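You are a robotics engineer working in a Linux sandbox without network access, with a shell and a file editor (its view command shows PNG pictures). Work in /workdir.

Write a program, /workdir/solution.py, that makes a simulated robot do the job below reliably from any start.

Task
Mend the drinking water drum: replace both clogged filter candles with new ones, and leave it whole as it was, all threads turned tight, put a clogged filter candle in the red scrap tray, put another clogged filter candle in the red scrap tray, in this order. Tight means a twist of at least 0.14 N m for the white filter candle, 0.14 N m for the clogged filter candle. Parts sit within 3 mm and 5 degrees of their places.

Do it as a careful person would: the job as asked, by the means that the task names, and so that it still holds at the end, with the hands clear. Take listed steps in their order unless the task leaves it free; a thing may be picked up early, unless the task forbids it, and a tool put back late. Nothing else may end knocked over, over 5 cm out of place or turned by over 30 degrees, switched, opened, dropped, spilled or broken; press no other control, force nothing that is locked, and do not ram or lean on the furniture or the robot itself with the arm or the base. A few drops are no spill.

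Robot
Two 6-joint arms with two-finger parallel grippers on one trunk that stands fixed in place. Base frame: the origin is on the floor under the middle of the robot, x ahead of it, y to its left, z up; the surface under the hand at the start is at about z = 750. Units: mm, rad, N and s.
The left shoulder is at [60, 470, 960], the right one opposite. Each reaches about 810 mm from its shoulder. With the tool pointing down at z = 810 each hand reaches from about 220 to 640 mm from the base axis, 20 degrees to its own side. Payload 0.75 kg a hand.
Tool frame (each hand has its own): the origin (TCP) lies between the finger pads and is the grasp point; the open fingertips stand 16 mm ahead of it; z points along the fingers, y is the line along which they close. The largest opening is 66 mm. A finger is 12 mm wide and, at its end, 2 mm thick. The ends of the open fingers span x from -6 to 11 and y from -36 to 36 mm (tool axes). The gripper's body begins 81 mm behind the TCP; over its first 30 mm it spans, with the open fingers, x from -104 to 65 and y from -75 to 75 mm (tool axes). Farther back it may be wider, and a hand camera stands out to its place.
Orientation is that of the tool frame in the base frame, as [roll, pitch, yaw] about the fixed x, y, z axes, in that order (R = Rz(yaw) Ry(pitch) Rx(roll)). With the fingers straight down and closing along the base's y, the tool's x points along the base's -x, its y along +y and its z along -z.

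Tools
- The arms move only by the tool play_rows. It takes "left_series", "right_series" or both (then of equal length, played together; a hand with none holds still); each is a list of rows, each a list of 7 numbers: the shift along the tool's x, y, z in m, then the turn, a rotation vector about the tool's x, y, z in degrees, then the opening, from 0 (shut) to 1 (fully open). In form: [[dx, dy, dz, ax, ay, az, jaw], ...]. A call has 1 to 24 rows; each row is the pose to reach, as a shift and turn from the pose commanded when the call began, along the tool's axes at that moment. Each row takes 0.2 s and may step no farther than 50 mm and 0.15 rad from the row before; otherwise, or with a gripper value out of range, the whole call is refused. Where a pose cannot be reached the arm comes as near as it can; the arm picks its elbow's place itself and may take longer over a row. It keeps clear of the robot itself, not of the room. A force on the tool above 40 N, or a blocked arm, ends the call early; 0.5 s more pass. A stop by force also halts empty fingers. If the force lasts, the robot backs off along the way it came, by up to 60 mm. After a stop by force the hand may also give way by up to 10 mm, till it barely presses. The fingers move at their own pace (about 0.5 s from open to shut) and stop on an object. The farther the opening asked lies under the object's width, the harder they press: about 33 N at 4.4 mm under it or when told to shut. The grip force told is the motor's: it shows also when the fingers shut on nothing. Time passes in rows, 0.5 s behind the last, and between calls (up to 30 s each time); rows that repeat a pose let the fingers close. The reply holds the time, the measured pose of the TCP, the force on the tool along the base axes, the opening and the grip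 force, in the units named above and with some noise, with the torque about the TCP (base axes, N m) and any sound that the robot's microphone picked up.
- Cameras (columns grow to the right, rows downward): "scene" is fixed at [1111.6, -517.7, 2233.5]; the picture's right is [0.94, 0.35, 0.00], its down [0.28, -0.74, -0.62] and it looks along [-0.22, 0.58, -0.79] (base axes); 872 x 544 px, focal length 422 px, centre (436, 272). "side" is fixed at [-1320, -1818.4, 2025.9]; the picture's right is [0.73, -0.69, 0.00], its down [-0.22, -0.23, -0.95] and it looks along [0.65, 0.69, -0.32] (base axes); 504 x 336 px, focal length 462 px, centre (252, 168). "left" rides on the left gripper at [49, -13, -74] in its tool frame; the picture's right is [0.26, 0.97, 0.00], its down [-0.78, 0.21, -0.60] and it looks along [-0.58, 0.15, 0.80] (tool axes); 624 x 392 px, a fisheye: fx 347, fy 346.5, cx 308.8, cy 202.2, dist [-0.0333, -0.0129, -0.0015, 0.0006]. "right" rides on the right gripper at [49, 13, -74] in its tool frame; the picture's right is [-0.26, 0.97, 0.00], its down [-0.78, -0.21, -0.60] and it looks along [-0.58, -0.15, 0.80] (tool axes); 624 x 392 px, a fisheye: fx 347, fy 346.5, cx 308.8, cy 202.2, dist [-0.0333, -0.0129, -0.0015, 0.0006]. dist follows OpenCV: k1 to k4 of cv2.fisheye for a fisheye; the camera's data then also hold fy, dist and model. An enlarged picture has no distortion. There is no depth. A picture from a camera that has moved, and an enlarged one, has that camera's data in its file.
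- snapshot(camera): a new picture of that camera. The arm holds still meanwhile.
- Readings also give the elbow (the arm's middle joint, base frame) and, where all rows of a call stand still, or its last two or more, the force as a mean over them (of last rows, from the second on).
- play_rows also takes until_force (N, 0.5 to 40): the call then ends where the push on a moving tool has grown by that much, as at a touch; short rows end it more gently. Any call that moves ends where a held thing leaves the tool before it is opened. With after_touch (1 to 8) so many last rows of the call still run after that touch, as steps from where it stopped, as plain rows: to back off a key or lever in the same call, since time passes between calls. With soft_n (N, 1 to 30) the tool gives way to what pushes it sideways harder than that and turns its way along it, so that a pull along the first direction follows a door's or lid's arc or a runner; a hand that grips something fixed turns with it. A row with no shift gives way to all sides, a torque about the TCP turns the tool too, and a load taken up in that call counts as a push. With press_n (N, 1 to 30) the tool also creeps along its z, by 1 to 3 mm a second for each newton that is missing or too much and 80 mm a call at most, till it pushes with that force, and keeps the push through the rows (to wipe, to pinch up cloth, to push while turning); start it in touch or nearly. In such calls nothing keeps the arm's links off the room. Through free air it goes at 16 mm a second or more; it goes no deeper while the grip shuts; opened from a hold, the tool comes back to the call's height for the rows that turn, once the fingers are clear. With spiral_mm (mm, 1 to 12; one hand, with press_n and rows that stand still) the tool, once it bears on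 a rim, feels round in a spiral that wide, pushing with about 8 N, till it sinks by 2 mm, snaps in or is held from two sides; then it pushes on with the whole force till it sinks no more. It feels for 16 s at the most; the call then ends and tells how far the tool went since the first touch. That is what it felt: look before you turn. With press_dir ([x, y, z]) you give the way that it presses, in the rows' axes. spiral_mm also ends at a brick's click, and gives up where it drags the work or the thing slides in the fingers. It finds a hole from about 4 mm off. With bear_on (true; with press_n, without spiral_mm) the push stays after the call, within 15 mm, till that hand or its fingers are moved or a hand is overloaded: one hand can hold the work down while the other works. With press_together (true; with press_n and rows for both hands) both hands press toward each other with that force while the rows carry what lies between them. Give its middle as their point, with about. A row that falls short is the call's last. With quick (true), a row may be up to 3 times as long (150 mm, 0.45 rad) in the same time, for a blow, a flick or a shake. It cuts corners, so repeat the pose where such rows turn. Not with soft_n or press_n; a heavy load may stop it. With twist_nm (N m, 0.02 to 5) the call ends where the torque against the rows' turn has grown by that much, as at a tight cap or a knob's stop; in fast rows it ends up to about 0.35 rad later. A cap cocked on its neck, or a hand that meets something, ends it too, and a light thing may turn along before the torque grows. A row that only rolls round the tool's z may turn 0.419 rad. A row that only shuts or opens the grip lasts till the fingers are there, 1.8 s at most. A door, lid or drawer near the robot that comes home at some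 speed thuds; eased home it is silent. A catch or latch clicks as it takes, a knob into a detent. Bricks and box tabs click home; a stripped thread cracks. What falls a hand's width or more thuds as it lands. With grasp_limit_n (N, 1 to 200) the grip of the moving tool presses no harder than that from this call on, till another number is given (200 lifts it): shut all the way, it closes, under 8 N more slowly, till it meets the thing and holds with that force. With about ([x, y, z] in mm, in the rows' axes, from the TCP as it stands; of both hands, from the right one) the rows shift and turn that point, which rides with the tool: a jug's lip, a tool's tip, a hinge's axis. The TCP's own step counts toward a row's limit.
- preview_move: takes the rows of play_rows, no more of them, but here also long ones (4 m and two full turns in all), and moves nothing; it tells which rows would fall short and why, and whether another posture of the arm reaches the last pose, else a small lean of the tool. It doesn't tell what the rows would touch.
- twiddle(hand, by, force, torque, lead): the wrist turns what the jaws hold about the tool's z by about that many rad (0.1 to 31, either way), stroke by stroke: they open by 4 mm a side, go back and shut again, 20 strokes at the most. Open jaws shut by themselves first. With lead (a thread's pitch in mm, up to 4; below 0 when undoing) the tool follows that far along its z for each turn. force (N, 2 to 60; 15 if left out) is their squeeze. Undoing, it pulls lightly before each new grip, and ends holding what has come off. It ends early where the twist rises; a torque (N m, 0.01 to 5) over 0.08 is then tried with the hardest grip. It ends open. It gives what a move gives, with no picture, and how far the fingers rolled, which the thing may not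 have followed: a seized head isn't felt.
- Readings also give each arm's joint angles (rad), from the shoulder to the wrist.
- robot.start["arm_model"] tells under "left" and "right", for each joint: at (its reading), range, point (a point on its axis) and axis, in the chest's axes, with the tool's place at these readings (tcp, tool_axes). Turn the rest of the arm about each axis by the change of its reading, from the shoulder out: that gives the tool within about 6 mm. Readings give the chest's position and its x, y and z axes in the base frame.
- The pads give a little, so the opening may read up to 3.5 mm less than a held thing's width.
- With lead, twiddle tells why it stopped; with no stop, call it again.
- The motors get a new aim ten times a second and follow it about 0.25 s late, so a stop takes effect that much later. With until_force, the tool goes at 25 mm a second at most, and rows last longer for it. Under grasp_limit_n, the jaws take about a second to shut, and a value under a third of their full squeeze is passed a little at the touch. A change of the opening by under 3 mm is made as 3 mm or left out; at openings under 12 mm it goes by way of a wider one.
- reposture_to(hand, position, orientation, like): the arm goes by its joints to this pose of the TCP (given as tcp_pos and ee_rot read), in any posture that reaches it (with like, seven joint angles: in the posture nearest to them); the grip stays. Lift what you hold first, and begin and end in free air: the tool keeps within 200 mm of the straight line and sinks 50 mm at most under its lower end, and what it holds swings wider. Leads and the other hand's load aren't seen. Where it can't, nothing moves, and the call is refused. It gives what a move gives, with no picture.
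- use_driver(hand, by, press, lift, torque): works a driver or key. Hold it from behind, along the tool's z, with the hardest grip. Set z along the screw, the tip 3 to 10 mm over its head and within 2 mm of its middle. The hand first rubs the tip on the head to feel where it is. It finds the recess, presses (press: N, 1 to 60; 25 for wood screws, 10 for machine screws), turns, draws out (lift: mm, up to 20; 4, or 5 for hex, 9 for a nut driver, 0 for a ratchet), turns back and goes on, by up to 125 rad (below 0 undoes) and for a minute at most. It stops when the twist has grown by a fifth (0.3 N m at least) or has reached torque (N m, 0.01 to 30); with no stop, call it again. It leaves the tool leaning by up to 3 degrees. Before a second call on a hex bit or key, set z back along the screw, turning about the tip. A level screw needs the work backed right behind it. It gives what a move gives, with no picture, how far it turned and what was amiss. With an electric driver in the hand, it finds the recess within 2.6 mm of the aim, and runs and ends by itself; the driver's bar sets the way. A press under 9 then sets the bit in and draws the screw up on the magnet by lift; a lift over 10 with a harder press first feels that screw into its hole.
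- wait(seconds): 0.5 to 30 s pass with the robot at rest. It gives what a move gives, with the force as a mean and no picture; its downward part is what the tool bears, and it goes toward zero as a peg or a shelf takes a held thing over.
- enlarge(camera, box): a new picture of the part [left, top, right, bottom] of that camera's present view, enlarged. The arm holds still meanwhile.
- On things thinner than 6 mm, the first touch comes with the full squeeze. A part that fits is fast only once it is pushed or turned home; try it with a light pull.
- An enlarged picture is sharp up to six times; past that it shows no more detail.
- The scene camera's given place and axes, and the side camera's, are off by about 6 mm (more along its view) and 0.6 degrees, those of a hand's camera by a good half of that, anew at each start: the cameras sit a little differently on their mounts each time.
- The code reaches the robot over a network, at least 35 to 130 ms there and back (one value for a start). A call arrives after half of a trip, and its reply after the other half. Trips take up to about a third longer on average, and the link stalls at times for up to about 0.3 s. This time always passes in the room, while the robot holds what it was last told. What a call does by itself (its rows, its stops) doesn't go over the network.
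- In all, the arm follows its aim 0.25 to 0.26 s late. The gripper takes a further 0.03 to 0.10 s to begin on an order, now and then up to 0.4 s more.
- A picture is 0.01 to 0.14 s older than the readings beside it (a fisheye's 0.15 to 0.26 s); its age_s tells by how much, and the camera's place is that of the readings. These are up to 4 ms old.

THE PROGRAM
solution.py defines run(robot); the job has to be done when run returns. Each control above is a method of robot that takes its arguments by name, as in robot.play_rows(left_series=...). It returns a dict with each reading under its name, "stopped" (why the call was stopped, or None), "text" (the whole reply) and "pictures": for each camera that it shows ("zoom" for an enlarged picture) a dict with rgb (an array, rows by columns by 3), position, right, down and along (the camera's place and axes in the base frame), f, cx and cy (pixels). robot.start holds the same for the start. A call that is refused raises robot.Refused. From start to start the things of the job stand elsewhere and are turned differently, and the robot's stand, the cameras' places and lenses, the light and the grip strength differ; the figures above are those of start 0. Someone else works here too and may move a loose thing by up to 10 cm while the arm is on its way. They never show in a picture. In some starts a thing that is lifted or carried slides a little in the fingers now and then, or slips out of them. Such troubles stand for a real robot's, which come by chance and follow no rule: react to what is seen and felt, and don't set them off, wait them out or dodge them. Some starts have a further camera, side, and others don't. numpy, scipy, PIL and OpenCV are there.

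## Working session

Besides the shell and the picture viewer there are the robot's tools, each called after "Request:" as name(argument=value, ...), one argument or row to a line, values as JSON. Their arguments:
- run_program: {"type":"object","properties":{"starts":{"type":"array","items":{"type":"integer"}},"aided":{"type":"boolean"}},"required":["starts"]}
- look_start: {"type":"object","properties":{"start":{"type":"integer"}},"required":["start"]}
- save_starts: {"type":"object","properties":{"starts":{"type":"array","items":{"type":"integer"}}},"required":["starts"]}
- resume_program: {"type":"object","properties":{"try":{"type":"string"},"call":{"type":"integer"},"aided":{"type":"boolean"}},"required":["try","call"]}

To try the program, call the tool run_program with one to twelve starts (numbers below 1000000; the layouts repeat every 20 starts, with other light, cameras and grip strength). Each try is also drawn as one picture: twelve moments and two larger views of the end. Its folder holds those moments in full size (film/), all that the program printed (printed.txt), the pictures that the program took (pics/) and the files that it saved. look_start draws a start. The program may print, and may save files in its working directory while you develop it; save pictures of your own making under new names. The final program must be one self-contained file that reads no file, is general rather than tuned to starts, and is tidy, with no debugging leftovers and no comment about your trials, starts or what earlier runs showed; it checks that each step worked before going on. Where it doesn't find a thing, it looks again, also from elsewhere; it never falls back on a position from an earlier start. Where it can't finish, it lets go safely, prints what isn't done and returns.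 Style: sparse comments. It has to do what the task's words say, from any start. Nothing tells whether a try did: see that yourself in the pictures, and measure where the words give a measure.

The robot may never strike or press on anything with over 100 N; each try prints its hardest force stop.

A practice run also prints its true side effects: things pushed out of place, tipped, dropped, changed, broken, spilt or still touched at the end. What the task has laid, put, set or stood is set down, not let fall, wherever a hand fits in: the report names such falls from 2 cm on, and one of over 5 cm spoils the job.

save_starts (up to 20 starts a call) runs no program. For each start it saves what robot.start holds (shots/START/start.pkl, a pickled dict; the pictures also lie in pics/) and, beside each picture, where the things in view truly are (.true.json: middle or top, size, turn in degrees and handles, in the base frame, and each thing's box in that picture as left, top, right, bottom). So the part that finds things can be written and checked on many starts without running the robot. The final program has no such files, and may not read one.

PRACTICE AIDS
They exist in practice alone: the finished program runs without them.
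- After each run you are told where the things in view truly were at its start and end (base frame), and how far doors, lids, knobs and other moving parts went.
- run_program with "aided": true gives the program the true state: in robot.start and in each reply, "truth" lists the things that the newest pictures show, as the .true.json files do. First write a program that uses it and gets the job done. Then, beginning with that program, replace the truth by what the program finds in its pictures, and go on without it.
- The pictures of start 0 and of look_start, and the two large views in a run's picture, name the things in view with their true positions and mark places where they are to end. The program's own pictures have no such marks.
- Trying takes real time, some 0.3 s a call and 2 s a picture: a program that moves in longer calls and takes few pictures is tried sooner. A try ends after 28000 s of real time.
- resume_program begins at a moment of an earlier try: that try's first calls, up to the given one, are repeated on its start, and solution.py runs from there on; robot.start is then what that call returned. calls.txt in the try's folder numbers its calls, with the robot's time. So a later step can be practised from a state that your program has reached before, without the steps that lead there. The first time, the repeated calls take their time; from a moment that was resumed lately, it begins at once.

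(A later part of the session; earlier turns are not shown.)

```bash
cd /workdir && ls && ls src w && cat build.sh && wc -l src/*.py
```

```text
build.sh
old
pics
runs
shots
solution.py
src
start0
w
src:
arm.py
dev.py
kin.py
m7.py
m8.py
room.py
survey.py
things.py
vision.py

w:
a.txt
b.txt
big.py
cal.pkl
err0.pkl
err1.pkl
err10.pkl
err11.pkl
err12.pkl
err19.pkl
err2.pkl
err4.pkl
err5.pkl
err7.pkl
err8.pkl
err9.pkl
fake.py
g.py
lib.py
log.pkl
log.txt
mont.py
o.png
o1.png
o_005_start2.png
o_005_start8.png
scenes0.png
scenes1.png
t1.py
t10.py
t11.py
t12.py
t13.py
t14.py
t15.py
t16.py
t17.py
t18.py
t19.py
t2.py
t20.py
t21.py
t3.py
t4.py
t5.py
t6.py
t7.py
t8.py
t9.py
v.py
#!/bin/bash
cd /workdir/src; if [ "$1" = final ]; then cat kin.py things.py vision.py arm.py room.py survey.py job.py main.py > ../solution.py
else cat kin.py things.py vision.py arm.py room.py survey.py $( [ -f job.py ] && echo job.py ) dev.py $1.py > ../solution.py; fi
  193 src/arm.py
   38 src/dev.py
  121 src/kin.py
  104 src/m7.py
   21 src/m8.py
  100 src/room.py
   39 src/survey.py
  168 src/things.py
  170 src/vision.py
  954 total
```

```bash
cd /workdir && cat src/kin.py src/things.py
```

```text
import itertools

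import cv2
import numpy as np
from scipy.ndimage import gaussian_filter1d
from scipy.spatial.transform import Rotation

X, Y, Z = np.eye(3)
norm = np.linalg.norm
rad = np.radians


class Trouble(Exception):
    pass


def unit(v):
    v = np.asarray(v, float)
    return v / (norm(v, axis=-1, keepdims=True) + 1e-12)


def rot(v):
    return cv2.Rodrigues(np.asarray(v, float))[0]


def rotvec(R):
    return Rotation.from_matrix(R[:3, :3]).as_rotvec()


def pose(p=(0, 0, 0), R=np.eye(3)):
    T = np.eye(4)
    T[:3, :3], T[:3, 3] = R, p
    return T


def inv(T):
    return pose(-T[:3, :3].T @ T[:3, 3], T[:3, :3].T)


def apply(T, points):
    return np.asarray(points, float) @ T[:3, :3].T + T[:3, 3]


def gap(A, B):
    """Shift and turn that take pose A to pose B, in base axes."""
    return np.r_[B[:3, 3] - A[:3, 3], rotvec(B[:3, :3] @ A[:3, :3].T)]


def nudged(T, d):
    return pose(T[:3, 3] + d[:3], rot(d[3:]) @ T[:3, :3])


def shifted(T, d):
    return pose(T[:3, 3] + d, T[:3, :3])


def backed(T, distance):
    return shifted(T, -distance * T[:3, 2])


def heading(angle):
    return np.array([np.cos(angle), np.sin(angle), 0.0])


def bearing(v):
    return np.arctan2(v[1], v[0])


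def downward(azimuth, lean=0.0, roll=0.0):
    """Axes with z down, leant out toward the azimuth; at roll 0, x lies on the near side."""
    return rot(azimuth * Z) @ rot((np.pi - lean) * Y) @ rot(roll * Z)


class Chain:
    """An arm's kinematics: waist, shoulder, elbow and a wrist whose three axes meet."""

    def __init__(self, start, side):
        model = start['arm_model'][side]
        self.live = [i for i, a in enumerate(model['axis']) if norm(a) > 0.5]
        self.limits = np.array(model['range'])[self.live].T
        upright, axes, points = np.eye(4), [], []
        for i in self.live:
            axis, point = unit(model['axis'][i]), np.array(model['point'][i])
            axes.append(upright[:3, :3] @ axis)
            points.append(apply(upright, point))
            turn = rot(-model['at'][i] * axis)
            upright = upright @ pose(point - turn @ point, turn)
        self.sign = np.sign(np.sum(axes, axis=1))
        self.shoulder = points[1] + start['chest position']
        upper = points[2] - points[1]
        self.crank = np.arctan2(upper[0], upper[2])
        self.links = norm(upper), norm(points[4] - points[2]), norm(apply(upright, model['tcp']) - points[4])

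    def frames(self, q):
        """Poses of the elbow, the wrist and the tool."""
        a = q * self.sign
        R = rot(a[0] * Z) @ rot((a[1] + self.crank) * Y)
        elbow = pose(self.shoulder + self.links[0] * R[:, 2], R @ rot((a[2] - self.crank) * Y))
        wrist = elbow @ pose(self.links[1] * Z, rot(a[3] * Z) @ rot(a[4] * Y))
        return elbow, wrist, wrist @ pose(self.links[2] * Z, rot(a[5] * Z))

    def fk(self, q):
        return self.frames(q)[2]

    def stretch(self, T):
        """How many mm the wrist could go farther out."""
        return sum(self.links[:2]) - norm(backed(T, self.links[2])[:3, 3] - self.shoulder)

    def ik(self, T):
        """The postures with the elbow up that give this pose, whatever the joints' limits."""
        upper, fore, hand = self.links
        d = backed(T, hand)[:3, 3] - self.shoulder
        span = norm(d)
        if not 100 < span < upper + fore:
            return []
        rise = np.arccos((upper ** 2 + span ** 2 - fore ** 2) / (2 * upper * span))
        bend = np.arccos((span ** 2 - upper ** 2 - fore ** 2) / (2 * upper * fore))
        a = [bearing(d), np.arccos(d[2] / span) - rise - self.crank, bend + self.crank]
        M = (rot(a[0] * Z) @ rot((a[1] + a[2]) * Y)).T @ T[:3, :3]
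        return [self.sign * np.r_[a, bearing(s * M[:, 2]), s * np.arccos(np.clip(M[2, 2], -1, 1)),
                                  np.arctan2(s * M[2, 1], -s * M[2, 0])] for s in (1, -1)]


BOARD = 759.0
PLAIN, BLUE, RED = range(3)


def box_distance(points, low, high):
    d = np.maximum(low - points, points - high)
    return norm(np.maximum(d, 0), axis=1) + np.minimum(d.max(1), 0)


def stroke(points, along, outward, tint):
    """Rows of an outline: a point, the step to the next one, the way outward and the tint inside."""
    return np.c_[points, np.broadcast_to(along, points.shape), np.broadcast_to(outward, points.shape),
                 np.full(len(points), tint)]


def moved(T, outline):
    R = T[:3, :3].T
    return np.c_[apply(T, outline[:, :3]), outline[:, 3:6] @ R, outline[:, 6:9] @ R, outline[:, 9]]


def ring(z, r, tint=PLAIN, slope=(0, 1)):
    angles = np.linspace(0, 2 * np.pi, 240, endpoint=False)
    out = np.c_[np.cos(angles), np.sin(angles), 0 * angles]
    return stroke(r * out + z * Z, np.cross(Z, out) * r * angles[1], slope[0] * Z + slope[1] * out, tint)


def turned(profile, eye, tint=PLAIN):
    """The outline of a convex turned body with these corners (z, radius), as seen from the eye."""
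    corners = np.array([(profile[0][0], 0), *profile, (profile[-1][0], 0)], float)
    normals = unit(np.diff(corners, axis=0)[:, ::-1] * (-1, 1))
    parts = []
    for k, ((z, r), end) in enumerate(zip(corners[1:-1], corners[2:])):
        rim = ring(z, r, tint, normals[k] + normals[k + 1])
        before, after = (np.sum(ring(z, r, tint, n)[:, 6:9] * (eye - rim[:, :3]), axis=1) > 0 for n in normals[k:k + 2])
        parts.append(rim[before != after])
        nz, nr = normals[k + 1]
        cosine = (r * nr - nz * (eye[2] - z)) / (nr * norm(eye[:2]) + 1e-9)
        for sign in (1, -1) * int(abs(cosine) < 1):
            out = heading(bearing(eye) + sign * np.arccos(cosine))
            line = np.linspace(r * out + z * Z, end[1] * out + end[0] * Z, int(norm(end - (z, r))) + 2)
            parts.append(stroke(line[1:], line[1] - line[0], nr * out + nz * Z, tint))
    return np.vstack(parts)


def behind(points, eye, low, high, radius):
    """Which points an upright cylinder hides."""
    d = eye - points
    a, b = np.sort(np.clip((np.array([[low], [high]]) - points[:, 2]) / (d[:, 2] + 1e-9), 0, 1), axis=0)
    t = np.clip(-np.sum(points[:, :2] * d[:, :2], axis=1) / (np.sum(d[:, :2] ** 2, axis=1) + 1e-9), a, b)
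    return (b > a) & (norm(points[:, :2] + t[:, None] * d[:, :2], axis=1) < radius)


class Thing:
    """Its methods work in its own frame T."""

    def __init__(self, T):
        self.T = T

    @property
    def p(self):
        return self.T[:3, 3]

    def outline(self, eye):
        return np.zeros((0, 10))

    def hides(self, points, eye):
        return np.zeros(len(points), bool)


class Block(Thing):
    def __init__(self, T, low, high):
        self.T, self.low, self.high = T, low, high

    def distance(self, points):
        return box_distance(points, self.low, self.high)


class Candle(Thing):
    """Its frame lies on its top, with z toward the stem."""

    name = 'filter candle'
    LENGTH, RADIUS, MIDDLE = 127.0, 23.5, np.array([0, 0, 60.0])
    BODY = [(0.5, 5.0), (2.5, 14.2), (8.4, 20.9), (17.4, 23.5), (101.5, 23.5)]
    COLLAR = [(101.5, 25.9), (114.5, 25.9)]
    BALLS = (24, 24), (50, 24), (75, 24), (100, 25), (119, 8)

    def __init__(self, T, new):
        self.T, self.new = T, new

    def distance(self, points):
        return box_distance(np.c_[norm(points[:, :2], axis=1), points[:, 2]], (-30, 0), (26, self.LENGTH))

    def hides(self, points, eye):
        return behind(points, eye, self.BODY[-2][0], self.BODY[-1][0], self.RADIUS - 0.2) | behind(points, eye, 102, 114, 25.4)

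    def outline(self, eye):
        body, foot = turned(self.BODY, eye), ring(*self.BODY[-1], BLUE, (-1, -0.01))
        return np.vstack([body[body[:, 2] < 100.5], foot, turned(self.COLLAR, eye, BLUE)])


class Round(Thing):
    """Its frame lies on the middle of its foot."""

    def distance(self, points):
        return box_distance(np.c_[norm(points[:, :2], axis=1), points[:, 2]], (-200, -200), (self.RADIUS, self.HEIGHT))


class Lid(Round):
    name = 'lid'
    RADIUS, HEIGHT, EDGE, MIDDLE = 114.0, 43.0, 11.2, np.array([0, 0, 10.0])
    KNOB = [(31.9, 15.6), (42.4, 15.6), (43.9, 14.0)]

    def hides(self, points, eye):
        return behind(points, eye, 0, self.EDGE - 1, self.RADIUS - 2) | behind(points, eye, 9, 20, 60)

    def outline(self, eye):
        return np.vstack([ring(self.EDGE, self.RADIUS), turned(self.KNOB, eye)])


class Drum(Round):
    name = 'drum'
    RADIUS, HEIGHT, EDGE, MIDDLE = 113.3, 158.0, 158.0, np.array([0, 0, 158.0])
    BORE, SEAT = 108.5, (50, 153.5)

    def __init__(self, T):
        self.T, self.candles = T, [None, None]

    @staticmethod
    def seat(k):
        """The pose of a candle that is screwed home."""
        return pose((Drum.SEAT[0] * (2 * k - 1), 0, Drum.SEAT[1]), downward(0))

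    def hides(self, points, eye):
        d = eye - points
        mouth = points + d * ((self.HEIGHT - points[:, 2]) / d[:, 2])[:, None]
        inside = norm(points[:, :2], axis=1) < self.BORE - 1
        hidden = np.where(inside, (points[:, 2] < self.HEIGHT) & (norm(mouth[:, :2], axis=1) > self.BORE - 1),
                          behind(points, eye, 0, self.HEIGHT - 0.5, self.RADIUS))
        for k, candle in enumerate(self.candles):
            if candle:
                back = inv(self.seat(k))
                hidden |= candle.hides(apply(back, points), apply(back, eye))
        return hidden

    def outline(self, eye):
        parts = [moved(self.seat(k), c.outline(apply(inv(self.seat(k)), eye))) for k, c in enumerate(self.candles) if c]
        return np.vstack([ring(self.HEIGHT, self.RADIUS), ring(self.HEIGHT, self.BORE)] + parts)


class Tray(Thing):
    name = 'red scrap tray'
    FOOT = 3, 0
    HALF, HEIGHT, FLOOR, MIDDLE = np.array([84.4, 108.3]), 55.0, 4.0, np.array([0, 0, 55.0])

    def distance(self, points):
        wall = abs(box_distance(points[:, :2], 3 - self.HALF, self.HALF - 3)) - 3
        return box_distance(np.c_[wall, points[:, 2]], (-200, -200), (0, self.HEIGHT))

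    def outline(self, eye):
        parts = []
        for out in (X, Y, -X, -Y):
            along, side = np.cross(Z, out), out * np.r_[self.HALF, 0]
            half = abs(along[:2]) @ self.HALF - 22
            level, outward = (self.FOOT[0] * Z - self.FOOT[1] * out, out - Z) if (eye - side) @ out > 0 else (self.HEIGHT * Z, out + Z)
            parts.append(stroke(side + level + np.arange(-half, half)[:, None] * along, along, outward, RED))
        return np.vstack(parts)
```

```bash
cd /workdir && cat src/vision.py src/survey.py
```

```text
def camera_pose(picture):
    axes = np.c_[picture['right'], picture['down'], picture['along']]
    return pose(picture['position'], Rotation.from_matrix(axes).as_matrix())


class View:
    """A picture, the place that it was taken from, and what is in the way."""

    def __init__(self, picture, T, screens=(), others=()):
        self.lens, self.T, self.others = picture, T, others
        self.rgb = cv2.GaussianBlur(picture['rgb'].astype(np.float32), (0, 0), 0.9)
        self.open = np.pad(np.ones(np.subtract(self.rgb.shape[:2], 8), np.uint8), 4)
        for points in screens:
            cv2.fillConvexPoly(self.open, cv2.convexHull(self.pixels(points).astype(np.int32)), 0)

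    @property
    def eye(self):
        return self.T[:3, 3]

    def bend(self, angle):
        """How far from the picture's centre a ray falls, in focal lengths."""
        if self.lens.get('model') != 'fisheye':
            return np.tan(np.minimum(angle, 1.5))
        return angle * np.polyval([*self.lens['dist'][::-1], 1], np.minimum(angle, 1.3) ** 2)

    def pixels(self, points):
        p, lens = apply(inv(self.T), points), self.lens
        r = norm(p[..., :2], axis=-1, keepdims=True) + 1e-9
        spot = p[..., :2] / r * self.bend(np.arctan2(r, p[..., 2:]))
        return spot * (lens['f'], lens.get('fy', lens['f'])) + (lens['cx'], lens['cy'])

    def rays(self, pixels):
        lens, angles = self.lens, np.linspace(0, 1.3, 200)
        spot = (np.asarray(pixels, float) - (lens['cx'], lens['cy'])) / (lens['f'], lens.get('fy', lens['f']))
        angle = np.interp(norm(spot, axis=-1, keepdims=True), self.bend(angles), angles)
        return np.concatenate([unit(spot) * np.sin(angle), np.cos(angle)], axis=-1) @ self.T[:3, :3].T

    def sample(self, points):
        """The colours at a grid of points, and which of them are in sight."""
        at = self.pixels(points).astype(np.float32)
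        return (cv2.remap(self.rgb, at, None, cv2.INTER_LINEAR, borderMode=cv2.BORDER_REPLICATE),
                cv2.remap(self.open, at, None, cv2.INTER_NEAREST) > 0)

    def spot(self, pixel, height):
        ray = self.rays(pixel)
        return self.eye + ray * (height - self.eye[2]) / min(ray[2], -0.1)

    def blobs(self, tint, height):
        """Where the largest patches of a tint lie, if they are at this height."""
        mask = (tinted(self.rgb, tint) > 0.5) * self.open
        _, _, stats, centres = cv2.connectedComponentsWithStats(cv2.dilate(mask, np.ones((7, 7))))
        return [self.spot(centres[k], height) for k in np.argsort(-stats[:, 4])[:8] if k and stats[k, 4] > 90]

    def outline(self, thing, T, whole=False):
        """Evenly spread points of a thing's outline in sight, a pixel's step outward at each, and the tints."""
        eye = apply(inv(T), self.eye)
        rows = thing.outline(eye)
        rows = moved(T, rows[~thing.hides(rows[:, :3], eye)])
        for other in () if whole else self.others:
            if other is not thing:
                back = inv(other.T)
                rows = rows[~other.hides(apply(back, rows[:, :3]), apply(back, self.eye))]
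        ray = rows[:, :3] - self.eye
        pixel = norm(ray, axis=1, keepdims=True) / self.lens['f']
        across = np.cross(rows[:, 3:6], unit(ray)) / pixel
        keep = np.diff(np.floor(np.cumsum(norm(across, axis=1)) / 5), prepend=0) > 0
        keep &= whole | self.sample(np.r_[rows[:, :3], [self.eye]][None])[1][0, :-1]
        across = unit(across) * np.sign(np.sum(across * rows[:, 6:9], axis=1, keepdims=True)) * pixel
        return rows[keep, :3], across[keep], rows[keep, 9]

    def edges(self, points, steps, tints, reach):
        """How clear an edge there is at each pixel across an outline, and its exact place."""
        s = np.arange(-reach - 3, reach + 4)
        aside = unit(np.cross(steps, points - self.eye)) * norm(steps, axis=1, keepdims=True)
        lines = points[:, None] + s[:, None] * steps[:, None]
        (a, _), (b, seen), (c, _) = (self.sample(lines + k * aside[:, None]) for k in (-1.5, 0, 1.5))
        line = (a + b + c) / 3
        slope = norm(line[:, 4:-2] - line[:, 2:-4], axis=2)
        skew = norm(a - c, axis=2)[:, 3:-3] * 2 / 3
        contrast = np.maximum(slope - skew, 0) / (line[:, 3:-3].mean(2) + 70)
        clear = contrast ** 2 / (contrast ** 2 + 0.06 ** 2) * seen[:, 3:-3]
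        for tint in (BLUE, RED):
            shade = tinted(line, tint)
            rise = np.maximum(shade[:, 1:-5], shade[:, :-6]) - np.minimum(shade[:, 5:-1], shade[:, 6:])
            clear[tints == tint] *= np.clip(0.3 + rise * 1.5, 0.3, 1)[tints == tint]
        before, after = np.roll(slope, 1, axis=1), np.roll(slope, -1, axis=1)
        clear[(slope <= before) | (slope < after)] = 0
        clear[:, [0, -1]] = 0
        return clear, s[3:-3] + np.clip((before - after) / (2 * (before + after - 2 * slope) - 1e-6), -0.5, 0.5)

    def match(self, thing, T, spread):
        """Fits a thing's outline near a pose; the columns of spread are its likely errors."""
        middle = pose(thing.MIDDLE)
        prior, x, fit = T @ middle, np.zeros(spread.shape[1]), Fit(self, thing, T)
        for widths in ((5, 3, 2, 1.3), (3, 2, 1.3), (1.3, 1)):
            points, steps, tints = self.outline(thing, fit.T)
            if len(points) < 12:
                return Fit(self, thing, T)
            normals = steps / np.sum(steps ** 2, axis=1, keepdims=True)
            J = np.c_[normals, np.cross(points - apply(fit.T, thing.MIDDLE), normals)]
            A, rows = J @ spread, np.arange(len(points))
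            reach = int(np.clip(3 * norm(A, axis=1).max(), 10, 70)) if widths[0] == 5 else 12
            clear, place = self.edges(points, steps, tints, reach)
            tries = np.random.default_rng(0).normal(size=(2000 if widths[0] == 5 else 1, len(x))) * 1.3
            tries[0] = 0
            for width in widths:
                mass, pull = (gaussian_filter1d(v, width, mode='constant') * width * 2.5 for v in (clear, clear * place))
                for _ in range(3):
                    at = np.clip(np.rint(tries @ A.T).astype(int) + reach, 0, 2 * reach)
                    score = np.minimum(mass[rows, at], 1).sum(1) - np.sum((x + tries) ** 2, axis=1)
                    best = np.argsort(-score)[:60]
                    m, p = mass[rows, at[best]] + 1e-9, pull[rows, at[best]]
                    weight = m / (m + 0.3) / 2
                    H = (A.T * weight[:, None]) @ A + np.eye(len(x))
                    tries = np.linalg.solve(H, ((weight * p / m) @ A - x)[..., None])[..., 0]
            x = x + tries[0]
            fit = Fit(self, thing, nudged(prior, spread @ x) @ inv(middle), J.T * weight[0] @ J, np.minimum(m[0] * 1.2, 1), tints)
            fit.points = points
        return fit

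    def scan(self, thing, anchors, radius):
        """The likeliest poses of a thing within a level shift of some given ones."""
        slopes = cv2.Sobel(self.rgb, -1, 1, 0) + 1j * cv2.Sobel(self.rgb, -1, 0, 1)
        grain = np.sum(slopes ** 2, 2) / (np.sum(abs(slopes) ** 2, 2) + (0.2 * (self.rgb.mean(2) + 70)) ** 2) * self.open
        grain = cv2.GaussianBlur(np.dstack([grain.real, grain.imag]).astype(np.float32), (0, 0), 2.5)
        found = []
        for T in anchors:
            points, steps, _ = self.outline(thing, T, True)
            if len(points) < 12:
                continue
            points, steps = (v[::len(points) // 50 + 1] for v in (points, steps))
            across = (self.pixels(points + steps) - self.pixels(points)) @ (1, 1j)
            step = max(norm(steps, axis=1).mean() * 4, radius / 20)
            line = np.arange(-radius, radius + step, step)
            shifts = np.array(list(itertools.product(line, line, [0])))
            seen = cv2.remap(grain, self.pixels(points + shifts[:, None]).astype(np.float32), None, cv2.INTER_LINEAR)
            score = np.mean((seen @ (1, 1j) * np.exp(-2j * np.angle(across))).real, axis=1)
            found.append((score.max(), shifted(T, shifts[score.argmax()])))
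        best = []
        for _, T in sorted(found, key=lambda f: -f[0]):
            if len(best) < 6 and all(norm(gap(T, B) * [1, 1, 0.3, 60, 60, 60]) > 15 for B in best):
                best.append(T)
        return best

    def find(self, thing, anchors, radius):
        """Fits of a thing around some poses, the best first."""
        fits = [self.match(thing, T, loose(6, 3)) for T in self.scan(thing, anchors, radius)]
        return sorted((f for f in fits if f.sure), key=lambda f: -f.hits.sum() * f.support)


class Fit:
    def __init__(self, view, thing, T, information=np.zeros((6, 6)), hits=np.zeros(0), tints=np.zeros(0)):
        self.view, self.thing, self.T, self.information, self.hits, self.tints = view, thing, T, information, hits, tints
        self.support = hits.sum() / (len(hits) + 8)
        self.sure = self.support > 0.5


def tinted(rgb, tint):
    """How surely colours are blue or red, from 0 to 1."""
    r, g, b = np.moveaxis(np.log(rgb + 25), -1, 0)
    if tint == BLUE:
        return np.clip((b - r - 0.15) / 0.3, 0, 1)
    return np.clip((r - g - 1.5 * np.maximum(g - b, 0) - 0.15) / 0.3, 0, 1)


def loose(shift, turn, lift=None, spin=None):
    """A spread of so many mm and degrees; along and about the upright they may differ."""
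    return np.diag([shift, shift, shift if lift is None else lift, *rad([turn, turn, turn if spin is None else spin])])


def calibrate(arms, fits):
    """Finds the arms' errors and the places of standing things that agree best with the pictures."""
    things = list(dict.fromkeys(fit.thing for fit in fits))
    views = list(dict.fromkeys(fit.view for fit in fits))
    standing, weights = loose(100, 0.1, 0.7, 20), []
    for fit in fits:
        lever = np.eye(6)
        lever[:3, 3:] = np.cross(np.eye(3), apply(fit.T, fit.thing.MIDDLE) - fit.view.eye).T
        noise = lever @ loose(1.2, 0.2)
        values, vectors = np.linalg.eigh(fit.information @ np.linalg.inv(np.eye(6) + noise @ noise.T @ fit.information))
        weights.append(np.sqrt(np.maximum(values, 0))[:, None] * vectors.T)

    def unpack(x):
        places = {t: nudged(t.T, standing @ d) for t, d in zip(things, x[30:].reshape(-1, 6))}
        return dict(zip(arms, x[:30].reshape(2, 15) * Arm.ERROR)), places

    def misfits(x):
        errors, places = unpack(x)
        back = {view: view.T @ inv(view.arm.camera(view.joints, errors[view.arm])) for view in views}
        return np.array([w @ gap(f.T @ pose(f.thing.MIDDLE), back[f.view] @ places[f.thing] @ pose(f.thing.MIDDLE))
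                         for f, w in zip(fits, weights)])

    x = np.r_[np.ravel([arm.error / Arm.ERROR for arm in arms]), np.zeros(6 * len(things))]
    for tolerance in (1e4, 300, 100, 30, 15):
        r = misfits(x)
        J = np.array([(misfits(x + 1e-3 * e) - r).ravel() * 1e3 for e in np.eye(len(x))])
        trust = np.repeat(1 / (1 + np.sum(r ** 2, axis=1) / tolerance), 6)
        x = x - np.linalg.solve(J * trust @ J.T + np.eye(len(x)), J * trust @ r.ravel() + x)
    errors, places = unpack(x)
    for arm in arms:
        arm.correct(errors[arm])
    for thing in things:
        thing.T = places[thing]
    r = np.sum(misfits(x) ** 2, axis=1)
    for view in views:
        view.T = view.arm.camera(view.joints, view.arm.error)
    return r
```

```bash
cd /workdir && cat src/arm.py src/room.py src/dev.py
```

```text
class Arm:
    """One arm, moved by its true joint angles: the readings, their offsets and the gears' slack."""

    SLACK = rad([0.1, 0, 0, 0.26, 0, 0.7])

    # Likely errors of the joints' zeros, of the camera's place and turn on the hand, and of the arm's stand.
    ERROR = np.r_[np.full(6, rad(2.5)), np.full(3, 2.5), np.full(3, rad(0.3)), 3, 3, 1]
    FINGER = np.array([(7, -1, 17), (-7, -1, 17), (7, 4, 17), (-7, 4, 17), (14, 34, -25), (18, 45, -50),
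                       (-16, -1, -60), (16, 2, -60), (20, 60, -70), (-16, -1, -81)])

    def __init__(self, room, side):
        self.room, self.robot, self.side = room, room.robot, side
        start = self.robot.start
        self.chain = Chain(start, side)
        self.error, self.slack = np.zeros(15), np.zeros(6)
        self.jaw, self.held, self.hold = 1.0, None, None
        # How far each joint comes to rest from its command, after rising and after falling.
        self.lag = rad([[-0.25, 0.2, -0.3, -0.15, -0.15, -0.4], [0.25, 2.0, 0.8, 0.15, 0.3, 0.4]])
        self.raw = self.command = np.array(start[side + '_joint angles'])[self.chain.live]
        self.mount = inv(self.chain.fk(self.raw)) @ camera_pose(start['pictures'][side])
        self.read(start)

    def track(self, raw):
        self.slack, self.raw = np.clip(self.slack + self.raw - raw, -self.SLACK, self.SLACK), raw

    def read(self, reply):
        self.track(np.array(reply[self.side + '_joint angles'])[self.chain.live])
        self.width = reply[self.side + '_gripper_width']
        self.twist = np.dot(reply[self.side + '_ft_torque'], self.T[:3, 2])

    def camera(self, joints, error):
        return shifted(self.chain.fk(joints + error[:6]) @ nudged(self.mount, error[6:12]), (error - self.error)[12:])

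    def correct(self, error):
        self.chain.shoulder = self.chain.shoulder + (error - self.error)[12:]
        self.error = error

    def look(self):
        picture = self.robot.snapshot(camera=self.side)['pictures'][self.side]
        told = self.chain.ik(shifted(camera_pose(picture) @ inv(self.mount), self.error[12:]))
        self.track(next((q for q in told if abs(q - self.raw).max() < 0.02), self.raw))
        fingers = [apply(self.T, (self.FINGER + self.width / 2 * Y) * (1, s, 1)) for s in (1, -1)]
        view = View(picture, self.camera(self.raw + self.slack, self.error), fingers, self.room.placed())
        view.arm, view.joints = self, self.raw + self.slack
        return view

    def aim(self, point, distance, axes):
        """The tool's pose for a look at a point along the z of some axes, clear of the fingers."""
        camera = backed(pose(point, axes), distance) @ pose(R=rot(np.pi / 2 * Z) @ rot(rad(-14) * X))
        return camera @ inv(self.mount)

    @property
    def offset(self):
        return self.error[:6]

    @property
    def q(self):
        return self.raw + self.offset + self.slack

    @property
    def T(self):
        return self.chain.fk(self.q)

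    def azimuth(self, p):
        return bearing(p - self.chain.shoulder)

    def postures(self, T, margin=0.06):
        low, high = self.chain.limits + self.offset
        return [q for q in self.chain.ik(T) if (q > low + margin).all() and (q < high - margin).all()]

    def solve(self, T, near):
        """The posture for a pose that continues from a given one, or None."""
        return next((q for q in self.postures(T, 0.0) if abs(q - near)[3:].max() < 1.2), None)

    def line(self, goal, step, q=None):
        """Postures along the straight way to a pose, or None."""
        path = [self.q if q is None else q]
        start = self.chain.fk(path[0])
        d = gap(start, goal)
        n = int(max(1, np.ceil(norm(d[:3]) / step), np.ceil(norm(d[3:]) / 0.12)))
        for k in range(1, n + 1):
            path.append(self.solve(nudged(start, d * k / n), path[-1]))
            if path[-1] is None:
                return None
        return path[1:]

    def play(self, commands, **options):
        """Plays joint commands as rows."""
        fine = [self.command]
        for q in np.clip(commands, *(self.chain.limits + [[0.01], [-0.01]])):
            last = fine[-1]
            d = gap(self.chain.fk(last), self.chain.fk(q))
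            turn = abs(q - last)[5] / 0.41 if abs(q - last)[:5].max() < 1e-9 else abs(q - last)[5] / 0.14
            n = int(np.ceil(max(1, norm(d[:3]) / 45, turn, norm(d[3:]) / 0.14 * (abs(q - last)[:5].max() > 1e-9))))
            fine += [last + (q - last) * k / n for k in range(1, n + 1)]
        for i in range(1, len(fine), 24):
            base, rows, turn = inv(self.chain.fk(self.command)), [], np.zeros(3)
            for q in fine[i:i + 24]:
                D = base @ self.chain.fk(q)
                v = rotvec(D)
                turn = min((v + k * 2 * np.pi * unit(v) for k in (0, -1, 1)), key=lambda w: norm(w - turn))
                rows.append([*map(float, D[:3, 3] / 1000), *map(float, np.degrees(turn)), self.jaw])
            lag = self.raw - self.command
            reply = self.room.read(self.robot.play_rows(**{self.side + '_series': rows}, **options))
            self.command = q
            if reply['stopped']:
                self.command = self.raw - (0 if 'measured one' in reply['stopped'] else lag)
                break
        return reply

    def follow(self, path, learn=True):
        """Follows postures, each joint led by its slack and by what its friction holds it back."""
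        first, last, way = self.raw, self.q, np.zeros(6)
        commands = [self.command]
        for q in path:
            moves = abs(q - last) > 0.0011
            way, last = np.where(moves, np.sign(q - last), way), np.where(moves, q, last)
            lead = way * self.SLACK - np.where(way > 0, *self.lag)
            commands.append(np.where(way != 0, last - self.offset + lead, commands[-1]))
        reply = self.play(commands[1:] + commands[-1:])
        if learn and not reply['stopped']:
            self.learn(first, way)
        return reply

    def learn(self, first, way):
        lag = self.raw - self.command
        for j in np.flatnonzero(way):
            side = int(way[j] < 0)
            moved = (self.raw[j] - first[j]) * way[j] > 0.001
            self.lag[side, j] = lag[j] if moved else lag[j] - way[j] * 0.001
            self.lag[1 - side, j] = (min if side else max)(self.lag[1 - side, j], self.lag[side, j])

    def move(self, goal, step=25.0, within=None, learn=True):
        """Goes straight to a pose, and corrects till it is within so many mm."""
        for _ in range(5 if within else 1):
            path = self.line(goal, step)
            if path is None:
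                raise Trouble(f'the {self.side} hand cannot reach {goal[:3, 3].round()}')
            reply = self.follow(path, learn)
            d = gap(self.T, goal)
            if reply['stopped'] or within and norm(d[:3]) < within and norm(d[3:]) < within * 0.01:
                break
        return reply

    def jump(self, q):
        """Goes to a posture by its joints, through free air."""
        first, way = self.raw, np.sign(q - self.q)
        command = q - self.offset + way * self.SLACK - np.where(way > 0, *self.lag)
        command = np.clip(command, *(self.chain.limits + [[0.02], [-0.02]]))
        T, like = self.chain.fk(command), np.zeros(7)
        like[self.chain.live] = command
        reply = self.room.read(self.robot.reposture_to(
            hand=self.side, position=(T[:3, 3] - self.error[12:]).tolist(), like=like.tolist(),
            orientation=Rotation.from_matrix(T[:3, :3]).as_euler('xyz').tolist()))
        self.command = command
        if not reply['stopped']:
            self.learn(first, way * (abs(self.raw - first) > 0.05))
        return reply

    def grip(self, jaw):
        self.jaw = jaw
        return self.play([self.command] * 2)

    def roll(self, angle, step=None, **options):
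        """Rolls the wrist to a reading."""
        n = int(np.ceil(abs(angle - self.command[5]) / step)) if step else 1
        angles = np.linspace(self.command[5], angle, max(n, 1) + 1)[1:]
        return self.play([np.r_[self.command[:5], a] for a in angles], **options)

    def press(self, force):
        """Leans down on what the hand holds; with no force, lets the joints rest."""
        elbow, _, tool = self.chain.frames(self.q)
        command = self.command.copy()
        for j, joint in ((1, self.chain.shoulder), (2, elbow[:3, 3])):
            lever = (tool[:3, 3] - joint) @ heading(self.azimuth(tool[:3, 3])) / 1000
            command[j] = self.raw[j] + (force * lever / 210 - self.lag[0, j] if force else -self.lag[:, j].mean())
        return self.play([command] * 2)

    def balls(self, q):
        """Balls that cover the forearm, the hand and its load: centres and radii."""
        elbow, wrist, tool = self.chain.frames(q)
        half = (self.width if self.held else 66) / 2
        hand = [(2, s * (half + 1), 11, 5) for s in (1, -1)]
        hand += [(0, s * (half + y), z, r) for s in (1, -1) for y, z, r in ((3, -3, 9), (6, -25, 15), (8, -55, 24))]
        hand += [(0, y, -100, 27) for y in (-55, -20, 20, 55)]
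        hand += [(0, 0, -145, 32), (49, 13 * self.chain.sign[0], -74, 13), (-82, 0, -103, 28), (-45, 0, -120, 22)]
        if self.held:
            hand += [(*apply(self.hold, z * Z), r) for z, r in Candle.BALLS]
        hand = np.array(hand, float)
        forearm = np.linspace(wrist[:3, 3], elbow[:3, 3], 6)
        return np.vstack([apply(tool, hand[:, :3]), forearm]), np.r_[hand[:, 3], np.full(6, 38)]


class Room:
    """What the arms have to keep clear of, and ways that do so."""

    def __init__(self, robot):
        self.robot = robot
        self.arms = Arm(self, 'left'), Arm(self, 'right')
        self.things = [Block(np.eye(4), (-300, -700, 0), (200, 700, 835))]
        self.things += [Block(pose(arm.chain.shoulder), (-100, -70, -200), (70, 70, 40)) for arm in self.arms]

    def read(self, reply):
        for arm in self.arms:
            arm.read(reply)
        return reply

    def placed(self):
        """All things, the held ones at their present places."""
        for arm in self.arms:
            if arm.held:
                arm.held.T = arm.T @ arm.hold
        return list(self.things)

    def gaps(self, arm, q, skip=()):
        points, radii = arm.balls(q)
        d = points[:, 2] - BOARD
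        for thing in self.things:
            if thing not in skip and all(thing is not a.held for a in self.arms):
                d = np.minimum(d, thing.distance(apply(inv(thing.T), points)))
        for other in self.arms:
            if other is not arm and other not in skip:
                centres, sizes = other.balls(other.q)
                d = np.minimum(d, (norm(points[:, None] - centres, axis=2) - sizes).min(1))
        return d - radii

    def rate(self, arm, poses, skip=()):
        """The cost of going straight through these poses, and the posture to begin with."""
        best = np.inf, None
        for first in arm.postures(poses[0]):
            path = [first]
            for T in poses[1:]:
                path += arm.line(T, 60, path[-1]) or [None]
                if path[-1] is None:
                    break
            else:
                stretch = min(arm.chain.stretch(T) for T in poses)
                bend = min(abs(q[4]) for q in path)
                limit = min(abs(q - arm.offset - arm.chain.limits).min() for q in path)
                gaps = np.min([self.gaps(arm, q, skip) for q in path], axis=0)
                if stretch > 6 and bend > 0.2 and limit > 0.05 and gaps.min() > -3:
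                    cost = np.sum(np.maximum(1 - gaps / 25, 0) ** 2) * 2 + max(1 - stretch / 35, 0) ** 2 * 3
                    cost += max(1 - bend / 0.7, 0) ** 2 * 3 + max(1 - limit / 0.3, 0) + 0.25 * abs(first[3])
                    best = min(best, (cost, first), key=lambda b: b[0])
        return best

    def choose(self, arm, options, skip=()):
        """The best of some (cost, poses): the first posture and the poses, or None."""
        best = np.inf, None
        for cost, poses in sorted(options, key=lambda o: o[0]):
            if cost < best[0]:
                extra, q = self.rate(arm, poses, skip)
                if cost + extra < best[0]:
                    best = cost + extra, (q, poses)
        return best[1]

    def go(self, arm, q):
        """Takes an arm to a posture, by way of raised ones where something is in between."""
        def clearance(route):
            least = np.inf
            for a, b in zip([start] + route, route):
                steps = np.linspace(a, b, int(abs(b - a).max() / 0.07) + 2)
                least = min(least, *(self.gaps(arm, s).min() for s in steps))
            return least

        def raised(q, by):
            return np.clip(q - [0, by, 0, 0, 0, 0], *(arm.chain.limits + arm.offset + [[0.1], [-0.1]]))

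        def drawn(q, by):
            return arm.solve(backed(arm.chain.fk(q), by), q)

        start, routes = arm.q, [[q]]
        for by in (0.2, 0.45):
            last = [v for v in [drawn(q, by * 250)] if v is not None] + [q]
            middle = raised((start + q) / 2, by)
            routes += [[middle, q], [raised(q, by), q], last, [middle] + last, [raised(start, by), raised(q, by), q],
                       [raised(start, by), middle] + last]
        wanted = min(25, self.gaps(arm, start).min() - 3, self.gaps(arm, q).min() - 3)
        route = next((r for r in routes if clearance(r) >= wanted), None) or max(routes, key=clearance)
        if clearance(route) < min(wanted, 3):
            raise Trouble(f'the {arm.side} hand has no free way')
        while route:
            try:
                if arm.jump(route[0])['stopped']:
                    return False
                route.pop(0)
            except arm.robot.Refused:
                if abs(route[0] - arm.q).max() < 0.3:
                    raise Trouble(f'the {arm.side} arm refuses its way')
                route.insert(0, (arm.q + route[0]) / 2)
        return True


import pickle, time, os, sys, traceback
np.set_printoptions(precision=2,suppress=True,linewidth=200)
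LOG=[]; OUT=open('log.txt','w'); ARMS={}
def say(*a):
    print(*a,file=OUT,flush=True)
class Spy:
    def __init__(s,r): s.r=r; s.start=r.start; s.Refused=r.Refused; s.n=0; s.t=0
    def __getattr__(s,name):
        def call(**kw):
            try: r=getattr(s.r,name)(**kw)
            except s.Refused as e:
                say('REFUSED',name,e); raise
            s.n+=1; s.t=r.get('t',s.t)
            LOG.append(dict(n=s.n,name=name,kw=kw,r=r,who=[f.name for f in traceback.extract_stack()[-9:-1]],arms={k:dict(q=a.q.copy(),raw=a.raw.copy(),slack=a.slack.copy(),command=a.command.copy(),offset=a.offset.copy(),error=a.error.copy(),hold=a.hold,width=a.width,jaw=a.jaw) for k,a in ARMS.items()}))
            side=kw.get('hand') or ('left' if 'left_series' in kw else 'right' if 'right_series' in kw else None)
            if side and side+'_tcp_pos' in r:
                extra=[l for l in r['text'].split('\n') if not l.startswith(('t:','left_','right_','chest','left joints','right joints'))]
                say(f'#{s.n} t{s.t} {name[:4]} {side[0]}',len(kw.get(side+'_series',[])),{k:v for k,v in kw.items() if k not in('hand','left_series','right_series','position','orientation','like')} or '',r[side+'_tcp_pos'],'q',np.array(r[side+'_joint angles'])[[0,1,3,4,5,6]],'F',r[side+'_force'],'M',r[side+'_ft_torque'],'w',r[side+'_gripper_width'],*extra)
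            else: say(f'#{s.n}',name,kw.get('camera',''),r['text'] if name=='preview_move' else '')
            return r
        return call
def zoom(robot,P,h,cam='scene'):
    p=robot.start['pictures'][cam]
    d=np.asarray(P,float)-p['position']; z=d@p['along']; c=np.array([p['cx']+p['f']*(d@p['right'])/z, p['cy']+p['f']*(d@p['down'])/z])
    h=h*p['f']/z; H,W=p['rgb'].shape[:2]
    return robot.enlarge(camera=cam,box=[int(max(0,c[0]-h*1.6)),int(max(0,c[1]-h)),int(min(W,c[0]+h*1.6)),int(min(c[1]+h,H))])
def thing(r,name): return [np.array(o['centre']) for o in r['truth'] if o['name']==name]
def tell(r,*names):
    say('   truth',[(o['name'][:4],[int(v) for v in o['centre']],int(o['yaw']),o['tilt']) for o in r.get('truth',[]) if any(n in o['name'] for n in names)])
def run(robot):
    t0=time.time()
    try: main(Spy(robot))
    except Exception:
        say(traceback.format_exc()); print(traceback.format_exc()[-600:])
    finally:
        pickle.dump((robot.start,LOG),open('log.pkl','wb')); say('real',time.strftime('%X',time.gmtime(t0)),time.strftime('%X'))
```

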